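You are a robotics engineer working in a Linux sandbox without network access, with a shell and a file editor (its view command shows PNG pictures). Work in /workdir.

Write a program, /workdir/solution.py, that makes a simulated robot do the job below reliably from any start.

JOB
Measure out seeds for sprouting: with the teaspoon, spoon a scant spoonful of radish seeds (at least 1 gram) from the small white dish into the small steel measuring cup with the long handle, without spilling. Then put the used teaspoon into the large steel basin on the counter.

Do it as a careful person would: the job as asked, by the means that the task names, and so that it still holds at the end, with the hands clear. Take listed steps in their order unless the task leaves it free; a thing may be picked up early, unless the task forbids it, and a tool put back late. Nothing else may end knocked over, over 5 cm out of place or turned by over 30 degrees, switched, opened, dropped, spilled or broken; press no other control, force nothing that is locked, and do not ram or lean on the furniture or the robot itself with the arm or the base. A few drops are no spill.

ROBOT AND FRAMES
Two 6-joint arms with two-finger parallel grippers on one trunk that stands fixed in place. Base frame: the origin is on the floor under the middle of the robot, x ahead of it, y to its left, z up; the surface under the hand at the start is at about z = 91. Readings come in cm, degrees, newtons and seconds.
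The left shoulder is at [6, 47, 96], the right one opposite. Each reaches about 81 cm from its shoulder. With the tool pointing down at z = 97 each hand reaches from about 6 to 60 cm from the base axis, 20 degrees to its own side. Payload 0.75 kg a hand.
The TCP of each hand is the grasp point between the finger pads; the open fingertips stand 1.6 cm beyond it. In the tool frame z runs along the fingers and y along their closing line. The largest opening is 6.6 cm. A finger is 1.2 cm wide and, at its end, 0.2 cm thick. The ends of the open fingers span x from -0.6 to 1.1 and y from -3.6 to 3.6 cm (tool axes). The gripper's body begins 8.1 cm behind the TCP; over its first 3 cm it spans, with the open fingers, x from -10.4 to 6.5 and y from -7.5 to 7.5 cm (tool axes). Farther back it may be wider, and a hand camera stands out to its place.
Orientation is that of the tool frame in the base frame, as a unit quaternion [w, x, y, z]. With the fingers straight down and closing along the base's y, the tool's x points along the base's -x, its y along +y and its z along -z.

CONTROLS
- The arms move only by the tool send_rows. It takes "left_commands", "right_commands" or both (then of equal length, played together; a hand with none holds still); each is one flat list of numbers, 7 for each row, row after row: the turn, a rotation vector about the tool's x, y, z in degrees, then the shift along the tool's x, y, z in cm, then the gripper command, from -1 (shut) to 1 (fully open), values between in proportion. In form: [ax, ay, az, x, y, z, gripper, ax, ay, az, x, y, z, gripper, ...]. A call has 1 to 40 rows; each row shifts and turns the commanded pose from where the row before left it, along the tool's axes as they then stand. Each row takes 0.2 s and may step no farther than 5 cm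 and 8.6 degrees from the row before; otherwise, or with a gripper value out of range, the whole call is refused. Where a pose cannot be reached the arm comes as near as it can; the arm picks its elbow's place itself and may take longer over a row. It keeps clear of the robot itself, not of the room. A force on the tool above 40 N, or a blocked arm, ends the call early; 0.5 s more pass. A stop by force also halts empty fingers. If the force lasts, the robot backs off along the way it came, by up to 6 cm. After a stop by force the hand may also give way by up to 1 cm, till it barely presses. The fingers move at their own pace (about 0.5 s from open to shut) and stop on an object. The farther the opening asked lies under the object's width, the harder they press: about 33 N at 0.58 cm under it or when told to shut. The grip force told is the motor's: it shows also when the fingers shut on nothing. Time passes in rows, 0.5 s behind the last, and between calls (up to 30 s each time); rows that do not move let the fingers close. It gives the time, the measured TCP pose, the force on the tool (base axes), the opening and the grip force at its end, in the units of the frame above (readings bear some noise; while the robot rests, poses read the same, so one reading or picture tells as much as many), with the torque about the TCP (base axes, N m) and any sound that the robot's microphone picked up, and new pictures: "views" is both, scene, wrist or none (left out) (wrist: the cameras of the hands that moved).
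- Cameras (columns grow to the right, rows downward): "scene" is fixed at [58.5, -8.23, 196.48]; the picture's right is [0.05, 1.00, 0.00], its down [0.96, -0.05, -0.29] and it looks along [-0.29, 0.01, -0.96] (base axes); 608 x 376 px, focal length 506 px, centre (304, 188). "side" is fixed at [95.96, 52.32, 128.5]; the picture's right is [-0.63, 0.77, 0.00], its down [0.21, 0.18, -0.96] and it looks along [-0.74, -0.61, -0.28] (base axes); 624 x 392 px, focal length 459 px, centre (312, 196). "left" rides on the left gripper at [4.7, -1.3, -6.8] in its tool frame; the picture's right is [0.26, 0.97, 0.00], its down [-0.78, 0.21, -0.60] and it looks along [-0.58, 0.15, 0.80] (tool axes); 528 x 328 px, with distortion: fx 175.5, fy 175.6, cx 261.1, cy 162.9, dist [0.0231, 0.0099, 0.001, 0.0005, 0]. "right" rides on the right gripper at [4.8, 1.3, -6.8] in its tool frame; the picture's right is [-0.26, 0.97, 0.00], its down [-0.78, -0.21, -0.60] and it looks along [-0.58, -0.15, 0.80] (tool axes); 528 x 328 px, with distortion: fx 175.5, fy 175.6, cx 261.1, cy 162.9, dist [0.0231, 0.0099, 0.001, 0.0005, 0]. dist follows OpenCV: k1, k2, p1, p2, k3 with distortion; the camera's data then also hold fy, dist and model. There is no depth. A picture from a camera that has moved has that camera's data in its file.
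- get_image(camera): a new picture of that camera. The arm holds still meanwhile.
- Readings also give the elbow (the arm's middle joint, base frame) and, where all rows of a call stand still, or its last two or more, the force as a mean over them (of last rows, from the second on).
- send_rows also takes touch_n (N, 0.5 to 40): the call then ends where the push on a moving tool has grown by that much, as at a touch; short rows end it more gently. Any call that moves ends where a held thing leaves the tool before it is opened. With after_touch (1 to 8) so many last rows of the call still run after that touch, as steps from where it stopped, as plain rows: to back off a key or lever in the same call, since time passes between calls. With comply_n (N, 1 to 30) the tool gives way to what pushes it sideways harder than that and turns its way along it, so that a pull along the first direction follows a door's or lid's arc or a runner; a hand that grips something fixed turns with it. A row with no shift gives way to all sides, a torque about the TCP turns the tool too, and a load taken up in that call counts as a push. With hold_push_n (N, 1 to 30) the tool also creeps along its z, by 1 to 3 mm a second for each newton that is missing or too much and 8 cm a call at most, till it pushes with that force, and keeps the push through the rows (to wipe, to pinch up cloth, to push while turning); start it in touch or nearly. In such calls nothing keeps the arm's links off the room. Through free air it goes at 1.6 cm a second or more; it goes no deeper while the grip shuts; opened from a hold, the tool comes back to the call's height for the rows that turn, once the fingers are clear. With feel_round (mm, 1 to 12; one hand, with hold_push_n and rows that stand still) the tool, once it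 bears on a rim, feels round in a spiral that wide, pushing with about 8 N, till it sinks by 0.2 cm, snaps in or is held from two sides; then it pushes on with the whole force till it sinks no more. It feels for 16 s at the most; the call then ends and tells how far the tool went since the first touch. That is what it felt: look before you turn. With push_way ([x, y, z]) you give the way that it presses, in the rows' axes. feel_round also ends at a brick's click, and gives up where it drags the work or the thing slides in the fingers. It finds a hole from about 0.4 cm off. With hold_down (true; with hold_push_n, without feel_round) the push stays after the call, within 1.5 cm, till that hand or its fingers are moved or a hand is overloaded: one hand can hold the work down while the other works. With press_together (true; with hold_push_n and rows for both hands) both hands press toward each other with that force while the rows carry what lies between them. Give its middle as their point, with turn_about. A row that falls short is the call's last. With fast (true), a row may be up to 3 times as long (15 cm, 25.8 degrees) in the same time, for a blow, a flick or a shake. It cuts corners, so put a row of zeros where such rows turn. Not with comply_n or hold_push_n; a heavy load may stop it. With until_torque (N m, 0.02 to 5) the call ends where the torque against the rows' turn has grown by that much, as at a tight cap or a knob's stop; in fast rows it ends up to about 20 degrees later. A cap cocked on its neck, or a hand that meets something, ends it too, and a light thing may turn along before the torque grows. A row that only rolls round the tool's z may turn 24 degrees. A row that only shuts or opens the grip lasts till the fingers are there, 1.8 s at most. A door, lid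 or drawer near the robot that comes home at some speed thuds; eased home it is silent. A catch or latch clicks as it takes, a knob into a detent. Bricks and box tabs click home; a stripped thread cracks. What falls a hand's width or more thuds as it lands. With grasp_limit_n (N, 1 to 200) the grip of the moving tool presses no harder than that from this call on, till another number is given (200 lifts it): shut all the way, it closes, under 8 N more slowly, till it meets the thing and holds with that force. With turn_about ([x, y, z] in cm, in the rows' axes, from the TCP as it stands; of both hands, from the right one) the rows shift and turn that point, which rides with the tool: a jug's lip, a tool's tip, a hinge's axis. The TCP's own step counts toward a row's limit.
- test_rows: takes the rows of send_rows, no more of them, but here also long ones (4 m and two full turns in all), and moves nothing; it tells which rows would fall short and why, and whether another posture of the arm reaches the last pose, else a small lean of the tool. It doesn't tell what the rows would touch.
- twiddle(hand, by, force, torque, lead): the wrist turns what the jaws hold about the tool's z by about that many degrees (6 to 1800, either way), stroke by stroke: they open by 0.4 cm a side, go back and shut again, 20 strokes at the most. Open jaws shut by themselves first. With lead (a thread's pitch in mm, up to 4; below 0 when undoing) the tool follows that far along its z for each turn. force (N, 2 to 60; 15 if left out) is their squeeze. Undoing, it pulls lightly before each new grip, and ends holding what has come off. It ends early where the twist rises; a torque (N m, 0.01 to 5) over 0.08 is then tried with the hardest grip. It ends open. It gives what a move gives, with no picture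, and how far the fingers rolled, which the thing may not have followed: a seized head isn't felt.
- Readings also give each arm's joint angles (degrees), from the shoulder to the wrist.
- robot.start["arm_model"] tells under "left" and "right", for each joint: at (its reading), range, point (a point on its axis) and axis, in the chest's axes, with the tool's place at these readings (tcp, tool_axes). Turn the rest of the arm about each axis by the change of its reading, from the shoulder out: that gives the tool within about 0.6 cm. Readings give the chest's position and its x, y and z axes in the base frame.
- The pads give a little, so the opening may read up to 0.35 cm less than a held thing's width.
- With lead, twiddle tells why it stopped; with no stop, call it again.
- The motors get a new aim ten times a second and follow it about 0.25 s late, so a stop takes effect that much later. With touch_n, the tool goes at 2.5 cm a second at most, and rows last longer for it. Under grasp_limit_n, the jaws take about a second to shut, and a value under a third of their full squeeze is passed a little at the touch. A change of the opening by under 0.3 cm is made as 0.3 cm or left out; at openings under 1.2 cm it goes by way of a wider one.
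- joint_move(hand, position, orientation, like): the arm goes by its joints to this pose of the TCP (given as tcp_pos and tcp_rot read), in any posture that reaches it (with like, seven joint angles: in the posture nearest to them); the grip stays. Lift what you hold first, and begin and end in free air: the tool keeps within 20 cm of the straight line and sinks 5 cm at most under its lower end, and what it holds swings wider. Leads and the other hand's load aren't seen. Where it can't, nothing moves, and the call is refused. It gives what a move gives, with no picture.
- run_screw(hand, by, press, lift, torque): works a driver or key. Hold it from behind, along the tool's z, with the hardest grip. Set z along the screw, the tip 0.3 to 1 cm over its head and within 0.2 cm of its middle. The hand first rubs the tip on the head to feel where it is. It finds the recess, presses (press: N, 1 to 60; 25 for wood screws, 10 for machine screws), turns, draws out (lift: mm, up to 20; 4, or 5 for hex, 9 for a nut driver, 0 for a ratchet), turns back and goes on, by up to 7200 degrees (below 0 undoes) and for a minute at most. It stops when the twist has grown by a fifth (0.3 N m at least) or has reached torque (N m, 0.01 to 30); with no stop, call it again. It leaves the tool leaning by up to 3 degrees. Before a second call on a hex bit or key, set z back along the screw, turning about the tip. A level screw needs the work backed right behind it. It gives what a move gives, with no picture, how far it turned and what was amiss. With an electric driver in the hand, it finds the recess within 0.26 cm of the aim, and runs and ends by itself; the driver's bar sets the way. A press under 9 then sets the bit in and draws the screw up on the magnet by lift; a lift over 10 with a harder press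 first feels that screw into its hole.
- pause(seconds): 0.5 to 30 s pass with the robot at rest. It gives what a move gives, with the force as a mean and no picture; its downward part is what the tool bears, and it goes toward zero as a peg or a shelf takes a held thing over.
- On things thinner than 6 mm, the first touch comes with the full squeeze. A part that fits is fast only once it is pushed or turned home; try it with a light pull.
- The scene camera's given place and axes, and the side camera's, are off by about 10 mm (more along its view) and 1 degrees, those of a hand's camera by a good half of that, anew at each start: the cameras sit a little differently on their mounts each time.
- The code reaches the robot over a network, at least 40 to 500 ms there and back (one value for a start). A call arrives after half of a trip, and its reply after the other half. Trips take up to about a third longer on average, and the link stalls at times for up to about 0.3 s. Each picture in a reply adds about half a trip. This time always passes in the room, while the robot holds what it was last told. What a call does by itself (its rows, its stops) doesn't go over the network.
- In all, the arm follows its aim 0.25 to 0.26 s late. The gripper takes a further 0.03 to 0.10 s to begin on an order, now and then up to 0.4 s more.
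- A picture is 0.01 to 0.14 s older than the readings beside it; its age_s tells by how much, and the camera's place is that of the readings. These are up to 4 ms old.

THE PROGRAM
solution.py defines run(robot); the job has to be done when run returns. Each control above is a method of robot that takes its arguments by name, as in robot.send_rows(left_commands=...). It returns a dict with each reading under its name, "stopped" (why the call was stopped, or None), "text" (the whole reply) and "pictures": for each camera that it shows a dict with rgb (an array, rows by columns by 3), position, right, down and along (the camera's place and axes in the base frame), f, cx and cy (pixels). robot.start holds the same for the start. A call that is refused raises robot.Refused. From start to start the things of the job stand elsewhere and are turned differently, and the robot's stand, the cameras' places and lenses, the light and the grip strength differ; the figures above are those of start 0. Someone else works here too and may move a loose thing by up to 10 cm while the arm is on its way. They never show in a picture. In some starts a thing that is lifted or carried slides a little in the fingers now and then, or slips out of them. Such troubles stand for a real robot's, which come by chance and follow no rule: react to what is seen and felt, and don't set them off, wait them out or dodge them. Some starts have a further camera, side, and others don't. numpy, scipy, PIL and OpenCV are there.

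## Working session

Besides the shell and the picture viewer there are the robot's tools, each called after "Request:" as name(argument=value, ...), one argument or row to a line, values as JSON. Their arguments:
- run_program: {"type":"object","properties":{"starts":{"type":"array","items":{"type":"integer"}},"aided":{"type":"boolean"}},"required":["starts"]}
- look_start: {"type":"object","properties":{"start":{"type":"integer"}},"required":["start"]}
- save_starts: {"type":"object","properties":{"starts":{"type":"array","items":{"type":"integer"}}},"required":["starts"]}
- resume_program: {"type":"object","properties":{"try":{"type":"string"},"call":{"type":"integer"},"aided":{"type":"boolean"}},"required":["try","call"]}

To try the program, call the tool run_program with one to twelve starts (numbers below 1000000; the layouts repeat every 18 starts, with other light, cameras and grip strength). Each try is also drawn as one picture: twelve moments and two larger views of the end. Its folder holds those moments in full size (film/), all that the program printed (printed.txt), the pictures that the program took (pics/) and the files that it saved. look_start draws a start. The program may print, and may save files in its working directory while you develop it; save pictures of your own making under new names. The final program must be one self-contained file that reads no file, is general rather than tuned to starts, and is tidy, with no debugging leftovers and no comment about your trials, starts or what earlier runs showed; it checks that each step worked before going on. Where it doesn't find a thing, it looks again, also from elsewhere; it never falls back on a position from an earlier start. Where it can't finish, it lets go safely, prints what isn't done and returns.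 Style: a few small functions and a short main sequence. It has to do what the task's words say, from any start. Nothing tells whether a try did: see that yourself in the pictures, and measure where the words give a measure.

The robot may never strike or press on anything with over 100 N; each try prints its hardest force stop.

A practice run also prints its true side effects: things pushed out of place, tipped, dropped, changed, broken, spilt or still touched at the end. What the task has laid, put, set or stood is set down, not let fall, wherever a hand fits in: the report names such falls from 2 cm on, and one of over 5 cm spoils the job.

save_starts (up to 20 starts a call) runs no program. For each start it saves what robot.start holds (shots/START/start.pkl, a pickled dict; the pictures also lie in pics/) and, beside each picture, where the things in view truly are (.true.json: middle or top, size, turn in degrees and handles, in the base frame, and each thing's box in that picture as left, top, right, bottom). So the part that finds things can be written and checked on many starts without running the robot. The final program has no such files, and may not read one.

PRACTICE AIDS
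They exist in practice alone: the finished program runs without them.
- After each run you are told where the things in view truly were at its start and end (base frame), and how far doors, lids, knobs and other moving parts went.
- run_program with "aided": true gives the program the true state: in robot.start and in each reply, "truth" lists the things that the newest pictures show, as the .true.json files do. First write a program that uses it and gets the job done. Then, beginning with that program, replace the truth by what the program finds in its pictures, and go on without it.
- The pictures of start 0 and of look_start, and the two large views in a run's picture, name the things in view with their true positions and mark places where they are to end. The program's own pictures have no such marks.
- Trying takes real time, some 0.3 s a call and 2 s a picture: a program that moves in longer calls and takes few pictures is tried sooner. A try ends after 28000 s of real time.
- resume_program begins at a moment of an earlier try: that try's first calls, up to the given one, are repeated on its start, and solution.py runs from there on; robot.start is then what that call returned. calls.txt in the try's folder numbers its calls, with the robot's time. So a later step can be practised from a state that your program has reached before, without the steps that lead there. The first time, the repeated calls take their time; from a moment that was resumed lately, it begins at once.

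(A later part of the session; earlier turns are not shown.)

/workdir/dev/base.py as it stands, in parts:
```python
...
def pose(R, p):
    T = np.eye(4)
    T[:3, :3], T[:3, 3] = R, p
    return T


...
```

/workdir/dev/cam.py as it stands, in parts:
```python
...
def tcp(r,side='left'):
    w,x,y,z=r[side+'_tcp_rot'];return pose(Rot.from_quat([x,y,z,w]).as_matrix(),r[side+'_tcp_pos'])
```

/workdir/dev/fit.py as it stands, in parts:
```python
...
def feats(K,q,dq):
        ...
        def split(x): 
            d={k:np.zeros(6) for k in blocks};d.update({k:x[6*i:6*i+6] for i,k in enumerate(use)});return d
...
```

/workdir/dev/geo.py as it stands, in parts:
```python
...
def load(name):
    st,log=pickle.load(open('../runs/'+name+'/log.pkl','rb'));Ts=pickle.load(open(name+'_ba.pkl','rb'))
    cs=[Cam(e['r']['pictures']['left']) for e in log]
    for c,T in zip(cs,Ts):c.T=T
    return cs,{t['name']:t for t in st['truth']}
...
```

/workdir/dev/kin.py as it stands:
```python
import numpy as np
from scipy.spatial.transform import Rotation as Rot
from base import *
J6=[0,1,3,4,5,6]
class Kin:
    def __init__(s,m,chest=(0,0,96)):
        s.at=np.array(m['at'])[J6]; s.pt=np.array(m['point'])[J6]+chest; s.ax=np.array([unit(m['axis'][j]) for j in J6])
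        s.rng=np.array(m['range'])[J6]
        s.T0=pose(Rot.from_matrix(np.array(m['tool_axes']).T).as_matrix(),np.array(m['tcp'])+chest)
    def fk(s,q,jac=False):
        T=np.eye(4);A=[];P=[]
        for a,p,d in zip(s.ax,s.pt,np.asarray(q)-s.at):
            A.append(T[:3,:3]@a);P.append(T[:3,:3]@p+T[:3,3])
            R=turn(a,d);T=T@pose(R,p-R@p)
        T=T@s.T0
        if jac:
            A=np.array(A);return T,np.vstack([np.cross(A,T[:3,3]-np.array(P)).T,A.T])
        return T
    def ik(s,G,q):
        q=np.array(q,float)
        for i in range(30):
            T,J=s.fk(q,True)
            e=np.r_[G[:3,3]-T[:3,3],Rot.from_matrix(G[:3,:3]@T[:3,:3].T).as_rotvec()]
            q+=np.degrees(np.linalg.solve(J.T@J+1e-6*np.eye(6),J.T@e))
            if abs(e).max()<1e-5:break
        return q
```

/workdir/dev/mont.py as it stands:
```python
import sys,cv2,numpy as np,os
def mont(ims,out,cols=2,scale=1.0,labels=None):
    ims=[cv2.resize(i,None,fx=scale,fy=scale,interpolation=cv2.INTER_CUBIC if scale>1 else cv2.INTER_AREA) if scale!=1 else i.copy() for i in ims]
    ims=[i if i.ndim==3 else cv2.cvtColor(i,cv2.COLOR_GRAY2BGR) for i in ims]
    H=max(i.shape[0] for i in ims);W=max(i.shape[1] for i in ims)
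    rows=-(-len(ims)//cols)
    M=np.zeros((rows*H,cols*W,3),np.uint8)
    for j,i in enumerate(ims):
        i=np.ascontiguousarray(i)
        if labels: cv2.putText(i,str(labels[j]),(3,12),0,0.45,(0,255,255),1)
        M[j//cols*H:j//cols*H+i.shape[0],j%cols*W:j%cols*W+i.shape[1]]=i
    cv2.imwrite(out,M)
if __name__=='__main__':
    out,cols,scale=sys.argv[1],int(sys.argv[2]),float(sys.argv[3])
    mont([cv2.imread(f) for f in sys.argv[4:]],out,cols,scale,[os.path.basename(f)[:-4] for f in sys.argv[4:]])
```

View /workdir/pics/m.png

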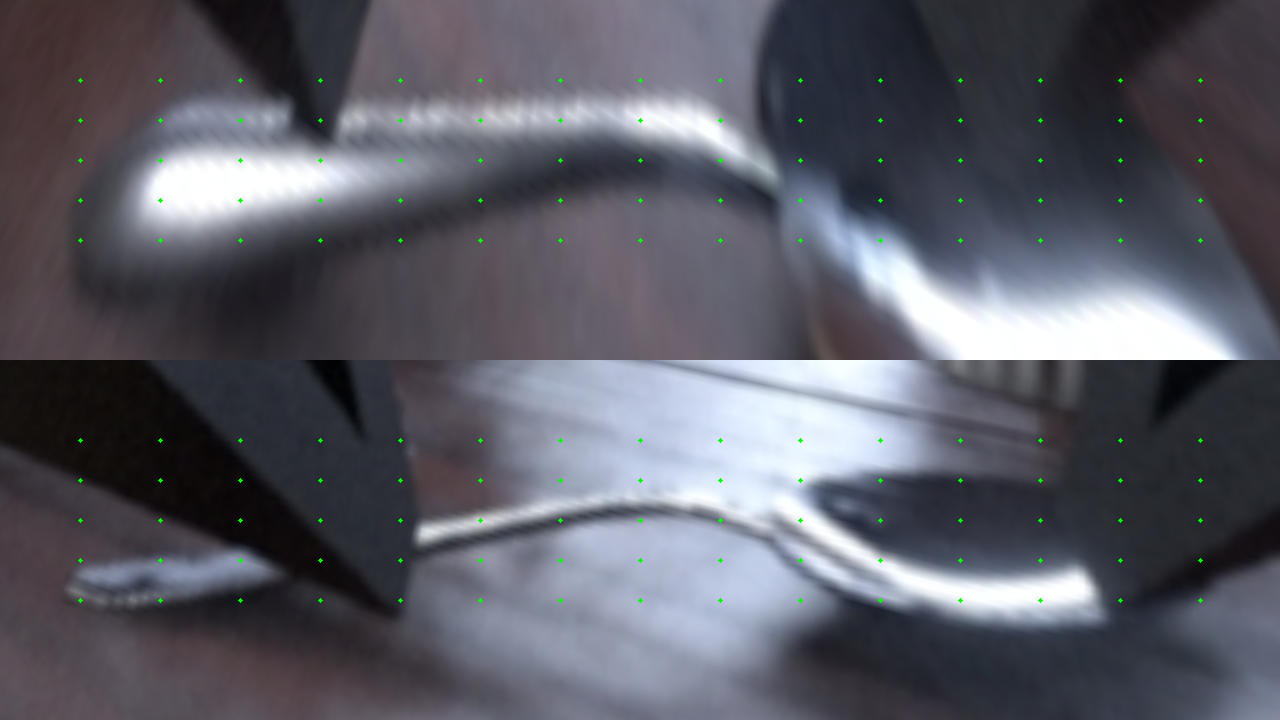

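```bash
cd /workdir/dev; python3 -c "import matplotlib" ; cat > lag.py <<'E'
from cam import *
exec(open('fit.py').read().split('for name in')[0])
img=np.full((600,1200,3),255,np.uint8)
for name,col in zip(['004_start0','004_start9','004_start12'],[(255,0,0),(0,160,0),(0,0,255)]):
    st,log=pickle.load(open('../runs/'+name+'/log.pkl','rb'))
    K=Kin(st['arm_model']['left'])
    Q=np.array([K.ik(tcp(e['r']),np.array(e['r']['left_joint angles'])[J6]) for e in log])
    QC=np.array([K.ik(e['cmd'],q) for e,q in zip(log,Q)])
    DQ=[]
    for i in range(1,len(log)):
        A,B=log[i-1]['cmd'],log[i]['cmd'];w=Rot.from_matrix(A[:3,:3].T@B[:3,:3]).as_rotvec()
        DQ.append(QC[i]-K.ik(pose(A[:3,:3]@Rot.from_rotvec(w*.7).as_matrix(),A[:3,3]*.3+B[:3,3]*.7),QC[i]))
    DQ=np.array(DQ);lag=(Q-QC)[1:];TAU=np.array([feats(K,q,0) for q in Q])[1:]
    print(name)
    for j in range(6):
        s=''
        for sg in(1,-1):
            k=DQ[:,j]*sg>1.5
            A=np.c_[np.ones(k.sum()),abs(TAU[k,j])];c=np.linalg.lstsq(A,lag[k,j],rcond=None)[0]
            s+=f' | dir {sg} n {k.sum()} mean {lag[k,j].mean():.2f} sd {lag[k,j].std():.2f} fit {c} res {(A@c-lag[k,j]).std():.2f}'
        print(' ',j,'tau',TAU[:,j].min().round(1),TAU[:,j].max().round(1),s)
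E
python3 lag.py
```

```text
004_start0
  0 tau 0.0 0.0  | dir 1 n 9 mean -0.21 sd 0.06 fit [-0.21  0.  ] res 0.06 | dir -1 n 10 mean 0.03 sd 0.09 fit [0.03 0.  ] res 0.09
  1 tau 5.3 7.8  | dir 1 n 12 mean -0.47 sd 0.36 fit [-4.13  0.51] res 0.31 | dir -1 n 9 mean 1.68 sd 0.35 fit [-1.14  0.45] res 0.25
  2 tau 3.4 4.1  | dir 1 n 13 mean -0.49 sd 0.44 fit [-1.18  0.18] res 0.44 | dir -1 n 13 mean 0.14 sd 0.71 fit [-10.32   2.9 ] res 0.60
  3 tau -0.4 0.4  | dir 1 n 11 mean -0.08 sd 0.18 fit [-0.1   0.19] res 0.17 | dir -1 n 13 mean 0.33 sd 0.13 fit [0.26 0.4 ] res 0.13
  4 tau -0.1 0.4  | dir 1 n 14 mean -0.04 sd 0.42 fit [ 0.13 -2.06] res 0.40 | dir -1 n 13 mean 0.33 sd 0.29 fit [0.16 0.86] res 0.27
  5 tau -0.0 0.0  | dir 1 n 7 mean -0.27 sd 0.22 fit [-0.28  1.06] res 0.22 | dir -1 n 22 mean 0.18 sd 0.15 fit [0.06 7.03] res 0.14
004_start9
  0 tau 0.0 0.0  | dir 1 n 10 mean -0.27 sd 0.08 fit [-0.27  0.  ] res 0.08 | dir -1 n 10 mean -0.08 sd 0.13 fit [-0.08  0.  ] res 0.13
  1 tau 5.1 7.7  | dir 1 n 12 mean -0.43 sd 0.47 fit [-4.97  0.66] res 0.35 | dir -1 n 8 mean 1.74 sd 0.34 fit [-1.14  0.48] res 0.14
  2 tau 3.5 4.1  | dir 1 n 14 mean -0.42 sd 0.46 fit [-1.76  0.35] res 0.46 | dir -1 n 12 mean 0.23 sd 0.78 fit [-15.07   4.27] res 0.65
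  3 tau -0.4 0.4  | dir 1 n 12 mean 0.16 sd 0.07 fit [0.14 0.17] res 0.07 | dir -1 n 14 mean 0.50 sd 0.14 fit [ 0.5  -0.01] res 0.14
  4 tau -0.1 0.4  | dir 1 n 12 mean -0.16 sd 0.42 fit [ 0.02 -2.32] res 0.40 | dir -1 n 11 mean 0.38 sd 0.22 fit [ 0.5  -0.75] res 0.20
  5 tau -0.0 0.0  | dir 1 n 5 mean -0.29 sd 0.16 fit [-0.25 -4.21] res 0.15 | dir -1 n 16 mean 0.12 sd 0.20 fit [  0.31 -11.03] res 0.17
004_start12
  0 tau 0.0 0.0  | dir 1 n 11 mean -0.18 sd 0.11 fit [-0.18  0.  ] res 0.11 | dir -1 n 11 mean 0.13 sd 0.15 fit [0.13 0.  ] res 0.15
  1 tau 5.5 8.1  | dir 1 n 11 mean -0.25 sd 0.50 fit [-3.33  0.42] res 0.48 | dir -1 n 8 mean 1.72 sd 0.22 fit [0.21 0.24] res 0.15
  2 tau 3.4 4.1  | dir 1 n 14 mean -0.62 sd 0.35 fit [ 1.79 -0.64] res 0.33 | dir -1 n 10 mean 0.28 sd 1.03 fit [-18.88   5.4 ] res 0.89
  3 tau -0.3 0.4  | dir 1 n 11 mean -0.19 sd 0.14 fit [-0.07 -0.76] res 0.12 | dir -1 n 13 mean 0.18 sd 0.20 fit [0.15 0.2 ] res 0.19
  4 tau -0.1 0.4  | dir 1 n 12 mean -0.02 sd 0.54 fit [ 0.1  -1.69] res 0.53 | dir -1 n 11 mean 0.48 sd 0.26 fit [0.23 1.39] res 0.17
  5 tau -0.0 0.0  | dir 1 n 6 mean -0.10 sd 0.12 fit [-0.05 -5.28] res 0.10 | dir -1 n 19 mean 0.34 sd 0.26 fit [0.26 4.77] res 0.25Traceback (most recent call last):
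  File "<string>", line 1, in <module>
    import matplotlib
ModuleNotFoundError: No module named 'matplotlib'
```

```bash
cd /workdir/dev; cat > lib1.py <<'E'
import pickle
import cv2
import numpy as np
from scipy.spatial.transform import Rotation

X, Y, Z = np.eye(3)
JOINTS = [0, 1, 3, 4, 5, 6]
PLAY = np.array([0.1, 1.0, 0.5, 0.12, 0.22, 0.15])
LOG = []


def turn(axis, deg):
    return cv2.Rodrigues(np.radians(deg) * np.asarray(axis, float))[0]


def pose(R=np.eye(3), p=(0, 0, 0)):
    T = np.eye(4)
    T[:3, :3], T[:3, 3] = R, p
    return T


def small(v):
    return pose(turn(v[:3], 1), v[3:])


def put(T, P):
    return np.asarray(P, float) @ T[:3, :3].T + T[:3, 3]


inv = np.linalg.inv


def rotvec(R):
    return np.degrees(Rotation.from_matrix(R).as_rotvec())


def hand_turn(yaw, lean=0.0):
    return turn(Z, yaw) @ turn(Y, 180 - lean)


class Arm:
    def __init__(self, robot, side):
        self.robot, self.side = robot, side
        m, chest = robot.start['arm_model'][side], np.array(robot.start['chest position'])
        self.home = np.array(m['at'])[JOINTS]
        self.limits = np.array(m['range'])[JOINTS]
        self.points = np.array(m['point'])[JOINTS] + chest
        self.axes = np.array(m['axis'])[JOINTS]
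        self.tool = pose(Rotation.from_matrix(np.array(m['tool_axes']).T).as_matrix(), m['tcp'] + chest)
        self.errors = np.zeros(18)
        self.q = self.home
        self.read(robot.start)
        self.aim, self.slack, self.grip = self.q.copy(), np.zeros(6), 1.0

    def chain(self, q):
        T, axes, points = np.eye(4), [], []
        for a, p, d in zip(self.axes, self.points, q - self.home):
            axes.append(T[:3, :3] @ a)
            points.append(put(T, p))
            R = turn(a, d)
            T = T @ pose(R, p - R @ p)
        return T @ self.tool, np.array(axes), np.array(points)

    def invert(self, G, q):
        for _ in range(25):
            T, axes, points = self.chain(q)
            e = np.r_[(G - T)[:3, 3], rotvec(G[:3, :3] @ T[:3, :3].T)]
            if abs(e).max() < 2e-3:
                return q
            J = np.vstack([np.radians(np.cross(axes, T[:3, 3] - points)).T, axes.T])
            d = np.linalg.solve(J.T @ J + 1e-5 * np.eye(6), J.T @ e)
            q = q + d / max(1, abs(d).max() / 25)
        return None

    def fk(self, q):
        return small(self.errors[12:]) @ self.chain(q + self.errors[:6])[0]

    def ik(self, G, q):
        q = self.invert(inv(small(self.errors[12:])) @ G, q + self.errors[:6])
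        return None if q is None else q - self.errors[:6]

    def read(self, r):
        w, x, y, z = r[self.side + '_tcp_rot']
        q = np.array(r[self.side + '_joint angles'])[JOINTS]
        self.q = self.invert(pose(Rotation.from_quat([x, y, z, w]).as_matrix(), r[self.side + '_tcp_pos']), q)
        self.width = r[self.side + '_grip_width']
        self.r = r

    @property
    def at(self):
        return self.fk(self.q)

    def play(self, path, tag='', **options):
        rows, last, T = [], self.q, self.chain(self.aim)[0]
        for q in path:
            slack = np.clip(self.slack + (q - last) * 8, -1, 1)
            aim = self.aim + q - last + PLAY * (slack - self.slack)
            D = inv(T) @ self.chain(aim)[0]
            n = int(max(np.linalg.norm(D[:3, 3]) / 4.5, np.linalg.norm(rotvec(D[:3, :3])) / 8)) + 1
            for a in np.linspace(self.aim, aim, n + 1)[1:]:
                N = self.chain(a)[0]
                D = inv(T) @ N
                rows.append([*rotvec(D[:3, :3]), *D[:3, 3], self.grip])
                T = N
            self.aim, self.slack, last = aim, slack, q
        for i in range(0, len(rows), 40):
            r = self.robot.send_rows(**{self.side + '_commands': np.ravel(rows[i:i + 40]).tolist()}, **options)
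            self.read(r)
        LOG.append(dict(tag=tag, side=self.side, r=r, q=self.q, want=last, aim=self.aim, at=self.at))
        print(tag, r['time'], 'at', self.at[:3, 3].round(2), 'e', (self.at - self.fk(last))[:3, 3].round(2), 'dq', (self.q - last).round(1), 'lag', (self.q - self.aim).round(1)[[1, 2, 4]], 'w', self.width, 'F', np.round(r[self.side + '_contact_force']), r['stopped'] or '')

    def line(self, goals, cm=2.0, deg=5.0, **options):
        path, T, q = [], self.at, self.q
        for G in goals:
            w, d = rotvec(T[:3, :3].T @ G[:3, :3]), (G - T)[:3, 3]
            n = int(max(np.linalg.norm(d) / cm, np.linalg.norm(w) / deg)) + 1
            for s in np.arange(1, n + 1) / n:
                q = self.ik(pose(T[:3, :3] @ turn(w, s), T[:3, 3] + d * s), q)
                path.append(q)
            T = G
        self.play(path, **options)

    def go(self, G, **kw):
        self.line([G], **kw)
        for _ in range(3):
            if np.linalg.norm((self.at - G)[:3, 3]) < 0.1:
                break
            self.line([G], tag='  settle')


UNDER = np.array([[-7, 0], [-4.3, -0.1], [-2.7, -0.1], [-2.3, 0.7], [0, 1.1], [1, 1.0], [1.9, 0.65], [3, 0.15], [4.4, 0]])
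TIP = np.array([7, 0, 0.65])


def spoon_at(centre, yaw, u, z, pitch, roll=0, point=TIP):
    R = turn(Z, yaw) @ turn(Y, pitch) @ turn(X, roll)
    return pose(R, centre + turn(Z, yaw) @ [u, 0, z] - R @ point)


def least_pitch(u, z, gap=0.25):
    for pitch in np.arange(75, -8, -0.25):
        p = put(inv(spoon_at(np.zeros(3), 0, u, z, pitch)), [-4.0, 0, 4.6])
        if p[2] > np.interp(p[0], *UNDER.T) - gap:
            break
    return pitch


def snap(robot, tag, *cams):
    for c in cams:
        r = robot.get_image(camera=c)
        cv2.imwrite(f'v{len(LOG):03d}_{tag}_{c}.png', r['pictures'][c]['rgb'][..., ::-1])
        LOG.append(dict(tag=tag, cam=c, r=r))
    return {t['name']: t for t in r.get('truth', [])}
E
cat > e4.py <<'E'

def run(robot):
    np.set_printoptions(suppress=True, linewidth=200)
    try: main(robot)
    finally: pickle.dump((robot.start, LOG), open('log.pkl', 'wb'))

def main(robot):
    L, R = Arm(robot, 'left'), Arm(robot, 'right')
    L.errors = np.array([-1.819, 0.342, 0.056, 2.079, 1.001, -1.857, -0.292, -0.285, -0.085, 0.288, 0.082, -0.555, -0.519, -0.366, 0.252, 0.328, -1.677, 0.101])
    S = pose(turn(Z, 60), [30.3, 8.4, 91]); D = np.array([43.9, 13.3, 91]); C = np.array([47.85, 28, 91])
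    lean = 30
    H = pose(hand_turn(0, lean), [-3.5, 0, 0.3]) @ pose(p=[0, 0, -1.6])
    G = S @ H
    L.grip = 0.0
    L.go(pose(p=[0, 0, 6]) @ G, tag='above')
    L.go(pose(p=[0, 0, 1]) @ G, cm=1, tag='near')
    for z in (0.6, 0.3, 0, -0.2):
        L.line([pose(p=[0, 0, z]) @ G], tag='down')
    snap(robot, 'pre', 'left')
    L.grip = -1
    L.play([L.q] * 3, tag='shut')
    hold = inv(S) @ L.at
    snap(robot, 'held', 'left')
    L.line([pose(p=[0, 0, 10]) @ G], cm=1, tag='lift')
    def check(tag, *cams):
        t = snap(robot, tag, *cams).get('teaspoon'); E = L.at @ inv(hold)
        print('   TRUE', t and (t['centre'], t['yaw'], t['tilt']), 'EST', put(E, [0, 0, 0.7]).round(2), np.degrees([np.arctan2(E[1, 0], E[0, 0]), np.arccos(E[2, 2])]).round(1))
    check('lifted', 'left')
    R.line([pose(hand_turn(45, 20), [32, -15, 112]), pose(hand_turn(45, 35), [37, 5, 101])], tag='R')
    yaw = -42
    L.go(spoon_at(D, yaw, 0, 9, 10) @ hold, tag='over')
    u0 = -0.5
    L.go(spoon_at(D, yaw, u0, 5, least_pitch(u0, 0.5)) @ hold, tag='steep')
    check('steep', 'right')
    for z in (2.5, 1.5, 1.0, 0.7):
        L.line([spoon_at(D, yaw, u0, z, least_pitch(u0, 0.5)) @ hold], cm=0.5, tag='dip')
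    check('dip', 'right')
    for u in np.linspace(u0, 3.2, 9)[1:]:
        L.line([spoon_at(D, yaw, u, 0.7, least_pitch(u, 0.7)) @ hold], cm=0.5, deg=2, tag='sweep')
    check('swept', 'left', 'side', 'right')
    for z in np.linspace(0.7, 5.2, 9)[1:]:
        L.line([spoon_at(D, yaw, 3.2, z, least_pitch(3.2, z)) @ hold], cm=0.5, deg=2, tag='rise')
    check('risen', 'scene', 'side', 'right')
    print(L.r['text'])
    L.line([spoon_at(D, yaw, 3.2, 7.5, -4) @ hold, spoon_at(C, yaw, 1.5, 7.5, -4) @ hold], cm=0.6, tag='carry')
    check('carried', 'scene', 'side', 'right')
    L.line([spoon_at(C, yaw, 1.5, 5.5, 10) @ hold, spoon_at(C, yaw, 1.0, 4, 35) @ hold, spoon_at(C, yaw, 0.5, 3.5, 65) @ hold], cm=0.5, deg=3, tag='pour')
    check('poured', 'side', 'right')
    L.line([spoon_at(C, yaw, 0.5, 9, 60) @ hold, pose(hand_turn(yaw, 0), C + [3, -3, 13])], tag='out')
    check('cup', 'left')
    print(LOG[-1]['r']['truth'])
E
cat lib1.py e4.py > ../solution.py
```

```text
(no output)
```

Request:
run_program(
  starts=[0],
  aided=true,
)

```text
start 0: the program crashed; ended at 75 s after 61 calls; force stops 0; side effects: teaspoon is still touched; picture: runs/005_start0/film.png
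truly, at the start (base frame, cm): teaspoon middle [30.3, 8.4, 91.7], turned 60.0 degrees; radish seed dish middle [43.9, 13.3, 93.3], turned -117.0 degrees; measuring cup middle [52.2, 28.0, 93.6], turned 0.0 degrees; basin top [44.4, -14.9, 91.4], turned 1.0 degrees; kitchen scale tare button middle [56.8, -47.1, 92.9], slid to -0.0 (shut 0.0, open 0.2); steel basin middle [44.4, -14.9, 95.4], turned 1.0 degrees; kitchen scale middle [65.0, -41.0, 91.9], turned -86.0 degrees; seed cupboard drawer middle [47.8, -31.4, 78.0], slid to 0.0 (shut 0.0, open 47.5)
truly, at the end (base frame, cm): teaspoon middle [46.3, 30.0, 100.4], turned -43.0 degrees; radish seed dish middle [43.9, 13.3, 93.3], turned -117.0 degrees; measuring cup middle [52.2, 28.0, 93.6], turned 0.0 degrees; basin top [44.4, -14.9, 91.4], turned 1.0 degrees; steel basin middle [44.4, -14.9, 95.4], turned 1.0 degrees; rag middle [66.8, 33.2, 91.5], its own corners [[52.5, 40.9, 91.1], [62.4, 19.5, 91.1], [77.5, 23.9, 92.4], [58.6, 38.1, 91.4]], 61% lying open; radish seed pouch middle [77.0, 21.4, 97.3]; mesh lid middle [70.0, 0.0, 91.9], turned -90.0 degrees
truly, parts that move: kitchen scale tare button slides from 0 (shut) to 2 (open) mm: -0 at the start, -0 to -0 on the way, -0 at the end; seed cupboard drawer slides from 0 (shut) to 475 (open) mm: 0 at the start, 0 to 0 on the way, 0 at the end; right crockery cupboard door turns from 0 (shut) to 108 (open) degrees: 0 at the start, 0 to 0 on the way, 0 at the end
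[37.76 18.82 96.48] e [-0.04  0.07 -0.03] dq [-0.1 -0.1  0.2  0.3 -0.1 -0.5] lag [ 1.2 -0.4  0.4] w 0.73 F [ 11. -11.  -1.] 
rise 60.5 at [37.78 18.8  96.13] e [ 0.    0.02 -0.05] dq [ 0.1  0.1 -0.1 -0.5  0.2  0.2] lag [ 1.3 -0.5  0.7] w 0.73 F [ 10. -10.  -1.] 
   TRUE ([40.9, 15.9, 95.5], -45.0, 5) EST [41.1  15.84 95.42] [-42.1   6. ]
time: 60.5
left_tcp_pos: [37.71, 18.48, 96.45]
left_tcp_rot: [0.294, 0.356, 0.88, -0.111]
left_contact_force: [10.5, -10.3, -0.6]
left_ft_torque: [0.27, 0.23, -0.02]
left_grip_width: 0.73
left_gripper_force: 33.1
left_joint angles: [41.7, -3.5, 0.0, 120.9, 1.6, 26.0, -3.6]
left_elbow: [9.11, 44.31, 126.28]
right_tcp_pos: [33.9, -8.26, 107.81]
right_tcp_rot: [0.194, -0.375, 0.904, 0.074]
right_contact_force: [-2.2, -1.9, 0.5]
right_ft_torque: [0.01, 0.0, -0.01]
right_grip_width: 6.59
right_gripper_force: 0.1
right_joint angles: [56.4, 7.5, 0.0, 80.5, -5.6, 68.7, 12.2]
right_elbow: [11.41, -38.79, 124.98]
left joints allow a turn about the tool's z of: [170.0, -180.0]
chest position: [-0.01, 0.0, 96.0]
chest axes: [[1.0, 0.0, 0.0], [0.0, 1.0, 0.0], [0.0, 0.0, 1.0]]
carry 68.3 at [40.3  34.44 98.86] e [-0.17 -0.17 -0.06] dq [ 0.1 -0.2  0.5  0.9 -0.4 -0.6] lag [ 1.1  0.1 -0.1] w 0.73 F [ 8. -3. -3.] 
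   TRUE ([43.9, 31.5, 98.2], -45.0, 4) EST [43.6  31.49 98.03] [-42.1   4.4]
pour 74.5 at [ 45.06  30.84 104.38] e [-0.4   0.73 -0.92] dq [ -1.1 -10.7  18.8   4.2 -14.5   4.1] lag [-11.6  19.8 -14.6] w 0.73 F [-23.  12.  -9.] 
   TRUE ([46.3, 30.0, 100.4], -43.0, 59) EST [ 46.08  30.04 100.07] [-40.3  58.2]
Traceback (most recent call last):
  File "solution.py", line 157, in run
    try: main(robot)
         ~~~~^^^^^^^
  File "solution.py", line 202, in main
    L.line([spoon_at(C, yaw, 0.5, 9, 60) @ hold, pose(hand_turn(yaw, 0), C + [3, -3, 13])], tag='out')
    ~~~~~~^^^^^^^^^^^^^^^^^^^^^^^^^^^^^^^^^^^^^^^^^^^^^^^^^^^^^^^^^^^^^^^^^^^^^^^^^^^^^^^^^^^^^^^^^^^^
  File "solution.py", line 118, in line
    q = self.ik(pose(T[:3, :3] @ turn(w, s), T[:3, 3] + d * s), q)
  File "solution.py", line 79, in ik
    q = self.invert(inv(small(self.errors[12:])) @ G, q + self.errors[:6])
                                                      ~~^~~~~~~~~~~~~~~~~
TypeError: unsupported operand type(s) for +: 'NoneType' and 'float'
```

```bash
cd /workdir; d=$(ls -d runs/*|tail -1); grep -v -E '^(left|right|chest)' $d/printed.txt | cut -c1-175 | tr -s ' '; python3 dev/mont.py pics/m.png 4 0.75 $d/v*.png
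```

```text
above 3.4 at [28.21 4.6 98.35] e [ 0.06 -0.08 -0.33] dq [ 0. 0.6 -0.2 -0.2 0. 0. ] lag [-0.4 0.3 -0.2] w 3.29 F [-7. 24. -6.] 
 settle 4.4 at [28.11 4.62 98.18] e [-0.04 -0.05 -0.51] dq [ 0. 0.8 -0.3 0.1 0.3 0.1] lag [ 2.4 -0.9 0.1] w 3.29 F [ 9. -26. 2.] 
 settle 5.2 at [28.1 4.69 98.55] e [-0.05 0.02 -0.13] dq [0. 0.1 0. 0.1 0.1 0.1] lag [ 2.5 -1. 0.6] w 3.29 F [ 9. -27. 3.] 
 settle 6.0 at [28.17 4.65 98.79] e [ 0.02 -0.03 0.1 ] dq [ 0.1 -0.3 0.3 -0.1 -0.4 0.1] lag [ 2.2 -0.6 0.2] w 3.29 F [ 7. -23. 3.] 
near 7.9 at [28.13 4.61 94.03] e [-0.02 -0.06 0.34] dq [ 0.1 -0.4 0. -0. -0.1 -0.2] lag [-0.2 -0.7 0.1] w 3.29 F [ 0. -4. 6.] 
 settle 8.8 at [28.13 4.78 93.52] e [-0.02 0.1 -0.17] dq [-0.1 0.3 -0.1 0.1 0.3 -0.1] lag [ 0. -0.8 0.3] w 3.29 F [-4. 12. -1.] 
 settle 9.6 at [28.22 4.76 93.43] e [ 0.07 0.09 -0.26] dq [-0.1 0.3 0.1 -0. -0. 0.1] lag [ 2.3 -0.6 0.4] w 3.29 F [ 5. -15. -2.] 
 settle 10.5 at [28.25 4.62 93.65] e [ 0.1 -0.05 -0.03] dq [-0.1 0.2 -0.4 -0. 0.1 0. ] lag [ 2.5 -0.4 0.5] w 3.29 F [ 0. -1. -7.] 
down 11.3 at [28.14 4.68 93.48] e [-0.01 0.01 0.2 ] dq [ 0. -0.5 0.4 -0. -0.3 -0.2] lag [ 2.1 -0.6 0.2] w 3.29 F [ 8. -23. 0.] 
down 12.2 at [28.09 4.62 93.24] e [-0.06 -0.05 0.26] dq [ 0.1 -0.3 -0. -0. 0.1 0.2] lag [-0.2 -0.7 0.3] w 3.29 F [-1. 2. 4.] 
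down 13.0 at [28.11 4.64 92.89] e [-0.04 -0.04 0.2 ] dq [ 0.1 0. -0.4 -0.1 0.4 -0. ] lag [-0.2 -1.1 0.7] w 3.27 F [-2. -2. 8.] 
down 13.9 at [28.13 4.63 92.86] e [-0.02 -0.05 0.38] dq [ 0.1 -0.3 -0.2 -0.3 0.3 0.1] lag [-0.5 -1.3 0.9] w 3.24 F [ 2. -17. 17.] 
shut 15.6 at [28.15 4.62 92.87] e [ 0.02 -0.01 0.01] dq [-0. -0.1 0.1 0.1 -0.2 -0.2] lag [-0.6 -1.1 0.7] w 0.73 F [-2. -1. 11.] 
lift 18.4 at [ 28.26 4.64 102.23] e [ 0.11 -0.03 -0.46] dq [-0.1 0.2 0.6 0.2 -0.6 -0.3] lag [-0.4 0.4 -0.3] w 0.73 F [-9. 26. -9.] 
 TRUE ([30.2, 8.5, 101.1], 58.0, 1) EST [ 30.4 8.43 101.06] [59.8 0.9]
R 23.5 at [ 33.82 -8.62 107.9 ] e [ -3.18 -13.62 6.9 ] dq [ -6.2 -21.5 15.2 6.9 16.5 -9.8] lag [-22.5 15.7 16.7] w 6.59 F [ -7. -12. -4.] 
over 28.4 at [ 35.58 20.73 103.3 ] e [-0.15 0.11 0.12] dq [-0.3 -0.4 0.2 0.7 0.1 -0.1] lag [ 1.2 -0.3 -0.1] w 0.73 F [ 8. -9. 1.] 
 settle 29.2 at [ 35.8 20.73 103.11] e [ 0.07 0.12 -0.06] dq [-0.2 -0.1 0.2 0. -0.2 -0.1] lag [-0.9 0.8 -0.1] w 0.73 F [-9. 8. -4.] 
 settle 30.1 at [ 35.86 20.55 103.17] e [ 0.12 -0.06 -0. ] dq [-0. 0.3 -0.3 0. 0.1 0. ] lag [-0.6 0.5 -0.2] w 0.73 F [-8. 10. -6.] 
 settle 31.0 at [ 35.61 20.59 103.22] e [-0.12 -0.02 0.05] dq [ 0.2 -0. -0.1 -0.1 0.3 0.2] lag [ 1.4 -0.6 0.3] w 0.73 F [12. -9. 2.] 
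steep 33.4 at [ 39.04 17.59 105.35] e [ 0.17 -0.19 -0.21] dq [ 0.1 0.5 -0.6 -0.1 -0.2 0.2] lag [-0.1 -0.1 -0. ] w 0.73 F [-16. 16. -10.] 
 settle 34.4 at [ 38.78 17.79 105.27] e [-0.1 0.01 -0.29] dq [ 0.1 0.4 0.1 -0. 0.3 -0.1] lag [ 2.3 -1. 0.3] w 0.73 F [ 22. -20. 9.] 
 settle 35.3 at [ 38.93 17.65 105.47] e [ 0.05 -0.14 -0.09] dq [ 0. -0.1 0.2 0.1 -0.6 0. ] lag [ 2.2 -0.2 0.2] w 0.73 F [ 3. -3. -5.] 
 settle 36.1 at [ 38.83 17.82 105.94] e [-0.04 0.04 0.38] dq [-0. -0.2 -0.5 0.1 0.4 0.2] lag [ 1.4 -0.3 0.2] w 0.73 F [-8. 6. -9.] 
 TRUE ([40.1, 16.7, 102.1], -44.0, 51) EST [ 40.24 16.6 101.84] [-41.8 50.5]
dip 38.2 at [ 38.92 17.81 102.8 ] e [ 0.04 0.02 -0.26] dq [-0.1 0.2 0.3 0.1 -0.2 0. ] lag [ 2.2 -1. 0.4] w 0.73 F [ 20. -19. 7.] 
dip 39.2 at [ 38.92 17.87 102.02] e [ 0.04 0.08 -0.04] dq [-0. 0.2 -0.2 -0.2 0.3 -0.3] lag [ 2.4 -1.2 0.7] w 0.73 F [ 20. -19. 6.] 
dip 40.1 at [ 38.95 17.84 101.55] e [ 0.07 0.06 -0.01] dq [-0. -0. 0. -0.2 -0.1 -0.3] lag [ 2.4 -1.2 0.6] w 0.73 F [ 20. -19. 6.] 
dip 41.0 at [ 38.78 17.8 101.27] e [-0.09 0.02 0.01] dq [-0. -0.4 0.6 0.3 -0.4 0.3] lag [ 2. -0.7 0.3] w 0.73 F [ 19. -16. 5.] 
 TRUE ([40.1, 16.7, 97.4], -44.0, 52) EST [40.18 16.58 97.17] [-41.9 50.6]
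sweep 42.5 at [ 38.57 17.97 100.66] e [ 0.01 -0.1 0.04] dq [ 0.1 0.3 -0.5 0. 0.3 -0. ] lag [ 2.3 -1.2 0.6] w 0.73 F [ 17. -16. 4.] 
sweep 43.7 at [ 38.35 18.2 100.06] e [-0.05 -0.01 0.02] dq [ 0.1 -0. 0. -0.1 0.1 -0.2] lag [ 2.2 -1.1 0.7] w 0.73 F [ 16. -14. 3.] 
sweep 44.8 at [38.3 18.26 99.65] e [-0.08 0.02 0.11] dq [ 0. -0.2 0.1 0. 0.1 0.2] lag [ 2.1 -1.1 0.8] w 0.73 F [ 15. -14. 2.] 
sweep 46.0 at [38.43 18.17 99.15] e [-0.01 0. 0.02] dq [ 0.1 0.1 -0.2 -0.1 0.2 -0. ] lag [ 2.2 -1.2 1. ] w 0.73 F [ 14. -14. 3.] 
sweep 47.0 at [38.58 18.14 98.82] e [0.02 0.07 0.07] dq [-0.1 -0.4 0.4 0.1 -0.4 -0.2] lag [ 1.8 -0.8 0.6] w 0.73 F [ 14. -14. 3.] 
sweep 47.9 at [38.81 17.92 98.72] e [0.02 0.05 0.17] dq [-0.1 -0.2 -0. 0.1 0.1 0.2] lag [ 0.4 -0.9 0.6] w 0.73 F [ 3. -3. 3.] 
sweep 49.0 at [39.06 17.68 98.26] e [ 0.04 0.03 -0.09] dq [-0. 0. 0.2 -0.1 -0.2 0.2] lag [ 0.2 -0.7 0.4] w 0.73 F [ 5. -4. 5.] 
sweep 49.8 at [39.2 17.35 98.08] e [-0.06 -0.08 -0.07] dq [ 0.1 0.2 -0.2 0.1 0.2 0. ] lag [ 1.7 -0.9 0.6] w 0.73 F [ 15. -12. 3.] 
 TRUE ([41.5, 15.3, 95.1], -45.0, 29) EST [41.64 15.19 94.98] [-42.1 28.5]
rise 51.6 at [38.87 17.63 97.97] e [-0.09 -0.07 -0.11] dq [ 0.1 0. 0.2 0. -0.2 -0.1] lag [ 1.8 -0.7 0.4] w 0.73 F [ 14. -13. 1.] 
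rise 52.8 at [38.67 18.04 97.98] e [-0.01 0.08 0.03] dq [-0.1 -0.3 0.3 -0.1 -0.3 -0.1] lag [ 1.6 -0.3 0.1] w 0.73 F [ 11. -12. 2.] 
rise 54.1 at [38.47 18.21 97.77] e [0.05 0.01 0.03] dq [-0. 0.3 -0.5 -0.1 0.6 0.1] lag [ 1.8 -0.8 0.6] w 0.73 F [ 13. -12. 1.] 
rise 55.4 at [38.18 18.43 97.56] e [-0.01 0.02 0.1 ] dq [-0.1 -0.2 0. 0.1 0. -0.1] lag [ 1.6 -0.8 0.7] w 0.73 F [ 12. -11. 2.] 
rise 56.6 at [38.01 18.63 97.21] e [-0. 0.07 0.05] dq [ 0. -0.2 0.1 -0.2 -0.1 0.2] lag [ 1.5 -0.6 0.6] w 0.73 F [13. -9. 1.] 
rise 57.9 at [37.84 18.61 96.93] e [-0.04 -0.07 0.09] dq [ 0.1 -0.1 -0. 0. -0. 0.4] lag [ 1.4 -0.7 0.6] w 0.73 F [ 10. -11. -0.] 
rise 59.2 at [37.76 18.82 96.48] e [-0.04 0.07 -0.03] dq [-0.1 -0.1 0.2 0.3 -0.1 -0.5] lag [ 1.2 -0.4 0.4] w 0.73 F [ 11. -11. -1.] 
rise 60.5 at [37.78 18.8 96.13] e [ 0. 0.02 -0.05] dq [ 0.1 0.1 -0.1 -0.5 0.2 0.2] lag [ 1.3 -0.5 0.7] w 0.73 F [ 10. -10. -1.] 
 TRUE ([40.9, 15.9, 95.5], -45.0, 5) EST [41.1 15.84 95.42] [-42.1 6. ]
time: 60.5
carry 68.3 at [40.3 34.44 98.86] e [-0.17 -0.17 -0.06] dq [ 0.1 -0.2 0.5 0.9 -0.4 -0.6] lag [ 1.1 0.1 -0.1] w 0.73 F [ 8. -3. -3.] 
 TRUE ([43.9, 31.5, 98.2], -45.0, 4) EST [43.6 31.49 98.03] [-42.1 4.4]
pour 74.5 at [ 45.06 30.84 104.38] e [-0.4 0.73 -0.92] dq [ -1.1 -10.7 18.8 4.2 -14.5 4.1] lag [-11.6 19.8 -14.6] w 0.73 F [-23. 12. -9.] 
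 TRUE ([46.3, 30.0, 100.4], -43.0, 59) EST [ 46.08 30.04 100.07] [-40.3 58.2]
Traceback (most recent call last):
 File "solution.py", line 157, in run
 try: main(robot)
 ~~~~^^^^^^^
 File "solution.py", line 202, in main
 L.line([spoon_at(C, yaw, 0.5, 9, 60) @ hold, pose(hand_turn(yaw, 0), C + [3, -3, 13])], tag='out')
 ~~~~~~^^^^^^^^^^^^^^^^^^^^^^^^^^^^^^^^^^^^^^^^^^^^^^^^^^^^^^^^^^^^^^^^^^^^^^^^^^^^^^^^^^^^^^^^^^^^
 File "solution.py", line 118, in line
 q = self.ik(pose(T[:3, :3] @ turn(w, s), T[:3, 3] + d * s), q)
 File "solution.py", line 79, in ik
 q = self.invert(inv(small(self.errors[12:])) @ G, q + self.errors[:6])
 ~~^~~~~~~~~~~~~~~~~
TypeError: unsupported operand type(s) for +: 'NoneType' and 'float'
```

View /workdir/pics/m.png

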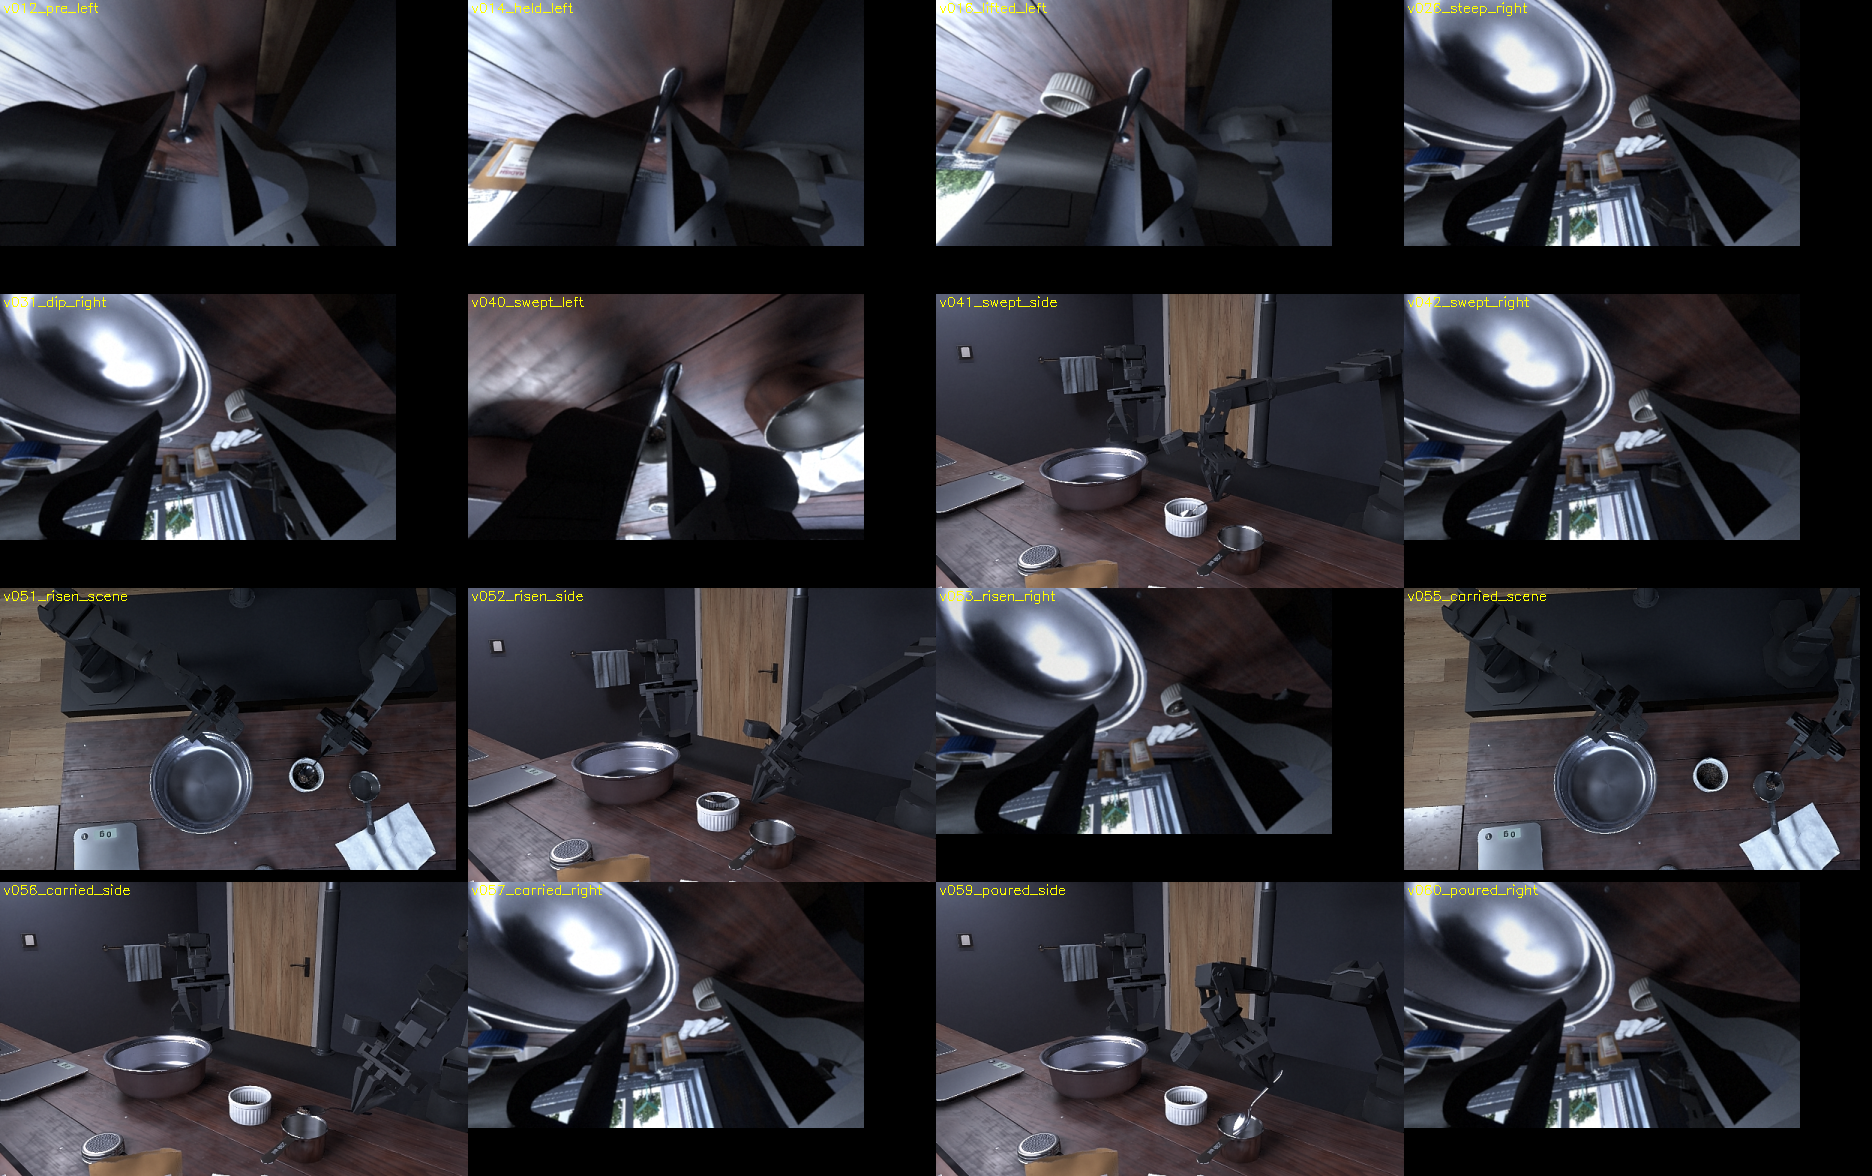

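```bash
cd /workdir; d=$(ls -d runs/*|tail -1); python3 -c "
import pickle,cv2,sys,glob;sys.path.insert(0,'dev');from mont import mont
st,log=pickle.load(open('$d/log.pkl','rb'))
for e in log:
    if e['tag'] in('R','pour'):
        print(e['want'].round(0),[l for l in e['r']['text'].split('\n') if not l.startswith(('left_','right_','chest'))], list(e['r'].keys())[-8:])
print([t for t in log[-1]['r']['truth']][:3])
g=lambda n:cv2.imread(glob.glob('$d/v0'+n+'*')[0])
mont([g('16')[80:220,180:320],g('40')[80:220,180:320],g('51')[180:320,340:480],g('52')[190:330,260:400],g('55')[190:330,420:560],g('56')[230:370,340:480]],'pics/m.png',3,3)"
```

```text
[ 62.  29.  65. -12.  53.  22.] ['time: 23.5', 'right hand out of reach, approached as far as the arm can: row 21 (row 21: the arm would meet the other arm; short by 0.5 cm and 0.0 degrees)', "right joints allow a turn about the tool's z of: [160.0, 0.0]"] ['right_joint angles', 'right_elbow', 'right hand out of reach, approached as far as the arm can', "right joints allow a turn about the tool's z of", 'chest position', 'chest axes', 'truth', 'pictures']
[ 28.  45.  27. -16. 140. -22.] ['time: 74.5', 'left hand out of reach, approached as far as the arm can: row 24 (row 24: joint 5 at its end (1 is at the shoulder); short by 0.5 cm and 3.0 degrees)', "left joints allow a turn about the tool's z of: [150.0, -190.0]"] ['right_gripper_force', 'right_joint angles', 'right_elbow', "left joints allow a turn about the tool's z of", 'chest position', 'chest axes', 'truth', 'pictures']
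[{'name': 'teaspoon', 'centre': [46.3, 30.0, 100.4], 'size': [14.0, 3.4, 1.4], 'yaw': -43.0, 'tilt': 59, 'foot_top_z': [94.0, 106.8], 'handles': [[45.7, 30.6, 102.2]]}, {'name': 'radish seed dish', 'centre': [43.9, 13.3, 93.3], 'size': [9.0, 8.8, 4.6], 'yaw': -117.0, 'tilt': 0, 'foot_top_z': [91.0, 95.6]}, {'name': 'measuring cup', 'centre': [52.2, 28.0, 93.6], 'size': [16.5, 7.8, 5.2], 'yaw': 0.0, 'tilt': 0, 'foot_top_z': [91.0, 96.2], 'handles': [[57.1, 28.0, 96.0]]}]
```

View /workdir/pics/m.png

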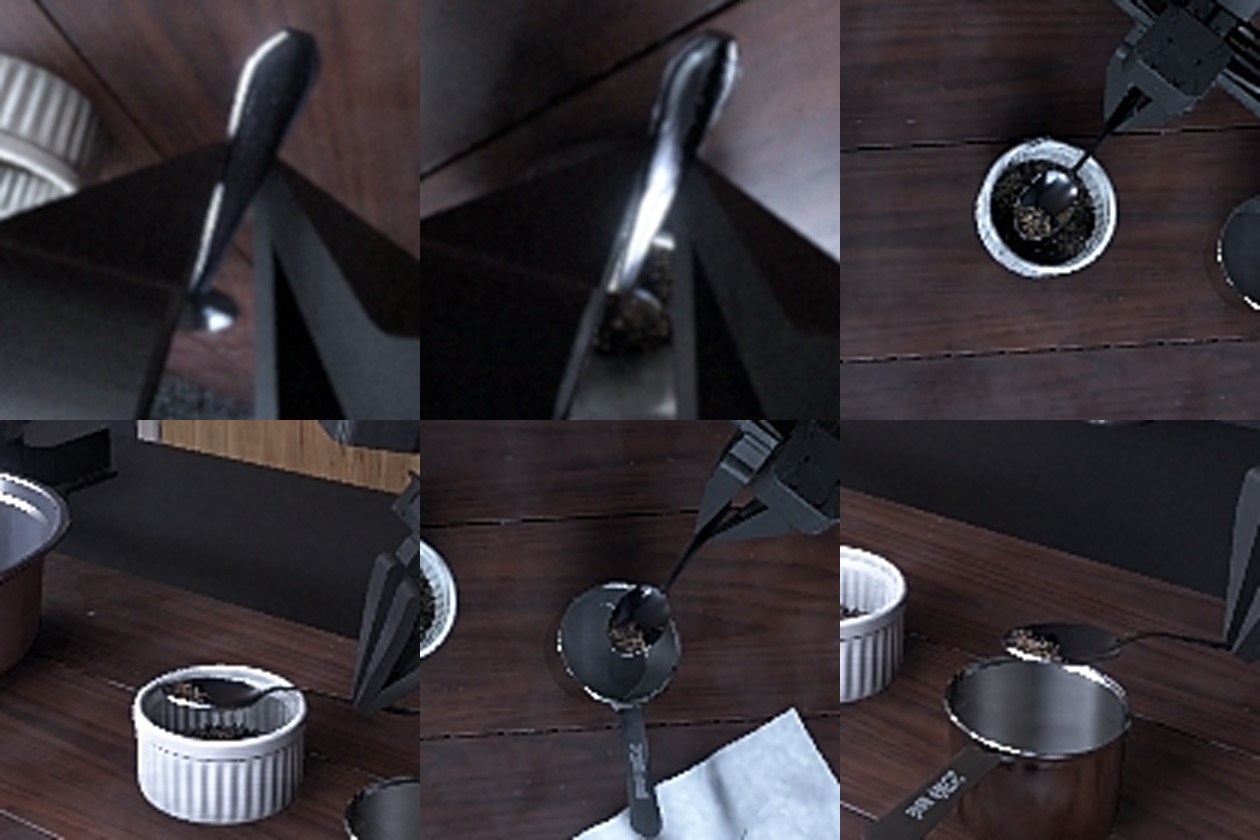

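```bash
cd /workdir/dev; sed -i "s/^        print(tag, r\['time'\]/        if tag.startswith('+') or r['stopped'] or 'reach' in r['text']: print(tag, [l for l in r['text'].split(chr(10)) if 'reach' in l] or '', r['time']/" lib1.py
python3 - <<'E'
s=open('e4.py').read()
head=s[:s.index("    R.line([pose(hand_turn(45")].replace("    snap(robot, 'pre', 'left')\n","").replace("    snap(robot, 'held', 'left')\n","").replace("t['tilt'])","t['tilt'], t['foot_top_z'])").replace('lean = 30','lean = 40')
open('head.py','w').write(head)
open('e5.py','w').write(head+'''
    yaw = -42
    L.line([spoon_at(D, yaw, 0, 9, 10) @ hold], tag='over')
    u0 = -2.0
    P0 = least_pitch(u0, 0.4)
    L.go(spoon_at(D, yaw, u0, 5, P0) @ hold, tag='+steep')
    for z in (2.5, 1.5, 1.0, 0.7, 0.5, 0.3, 0.1):
        L.line([spoon_at(D, yaw, u0, z, P0) @ hold], cm=0.5, tag='+dip')
        if z < 1: check('dip', 'side')
    for u in np.linspace(u0, 3.4, 10)[1:]:
        L.line([spoon_at(D, yaw, u, 0.3, least_pitch(u, 0.3)) @ hold], cm=0.5, deg=2, tag='sweep')
    check('swept', 'side')
    for z in np.linspace(0.3, 5.2, 7)[1:]:
        L.line([spoon_at(D, yaw, 3.4, z, least_pitch(3.4, z)) @ hold], cm=0.5, deg=2, tag='rise')
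    check('risen', 'scene', 'side')
    L.line([spoon_at(D, yaw, 3.2, 7.5, -4) @ hold, spoon_at(C, yaw, 1.5, 7.5, -4) @ hold], cm=0.6, tag='carry')
    check('carried', 'scene', 'side', 'left')
    L.line([spoon_at(C, yaw, 1.5, 5.5, 10) @ hold, spoon_at(C, yaw, 1.0, 4, 35) @ hold, spoon_at(C, yaw, 0.5, 3.5, 55) @ hold], cm=0.5, deg=3, tag='pour')
    L.line([spoon_at(C, yaw, 0.5, 7, 45) @ hold, pose(hand_turn(yaw, 10), C + [5, -3, 14])], tag='out')
    check('cup', 'left')
    L.line([pose(hand_turn(yaw, 10), D + [5, -3, 14])], tag='out')
    check('dish', 'left')
    print(LOG[-1]['r']['truth'][:3])
''')
E
cat lib1.py e5.py > ../solution.py
```

```text
(no output)
```

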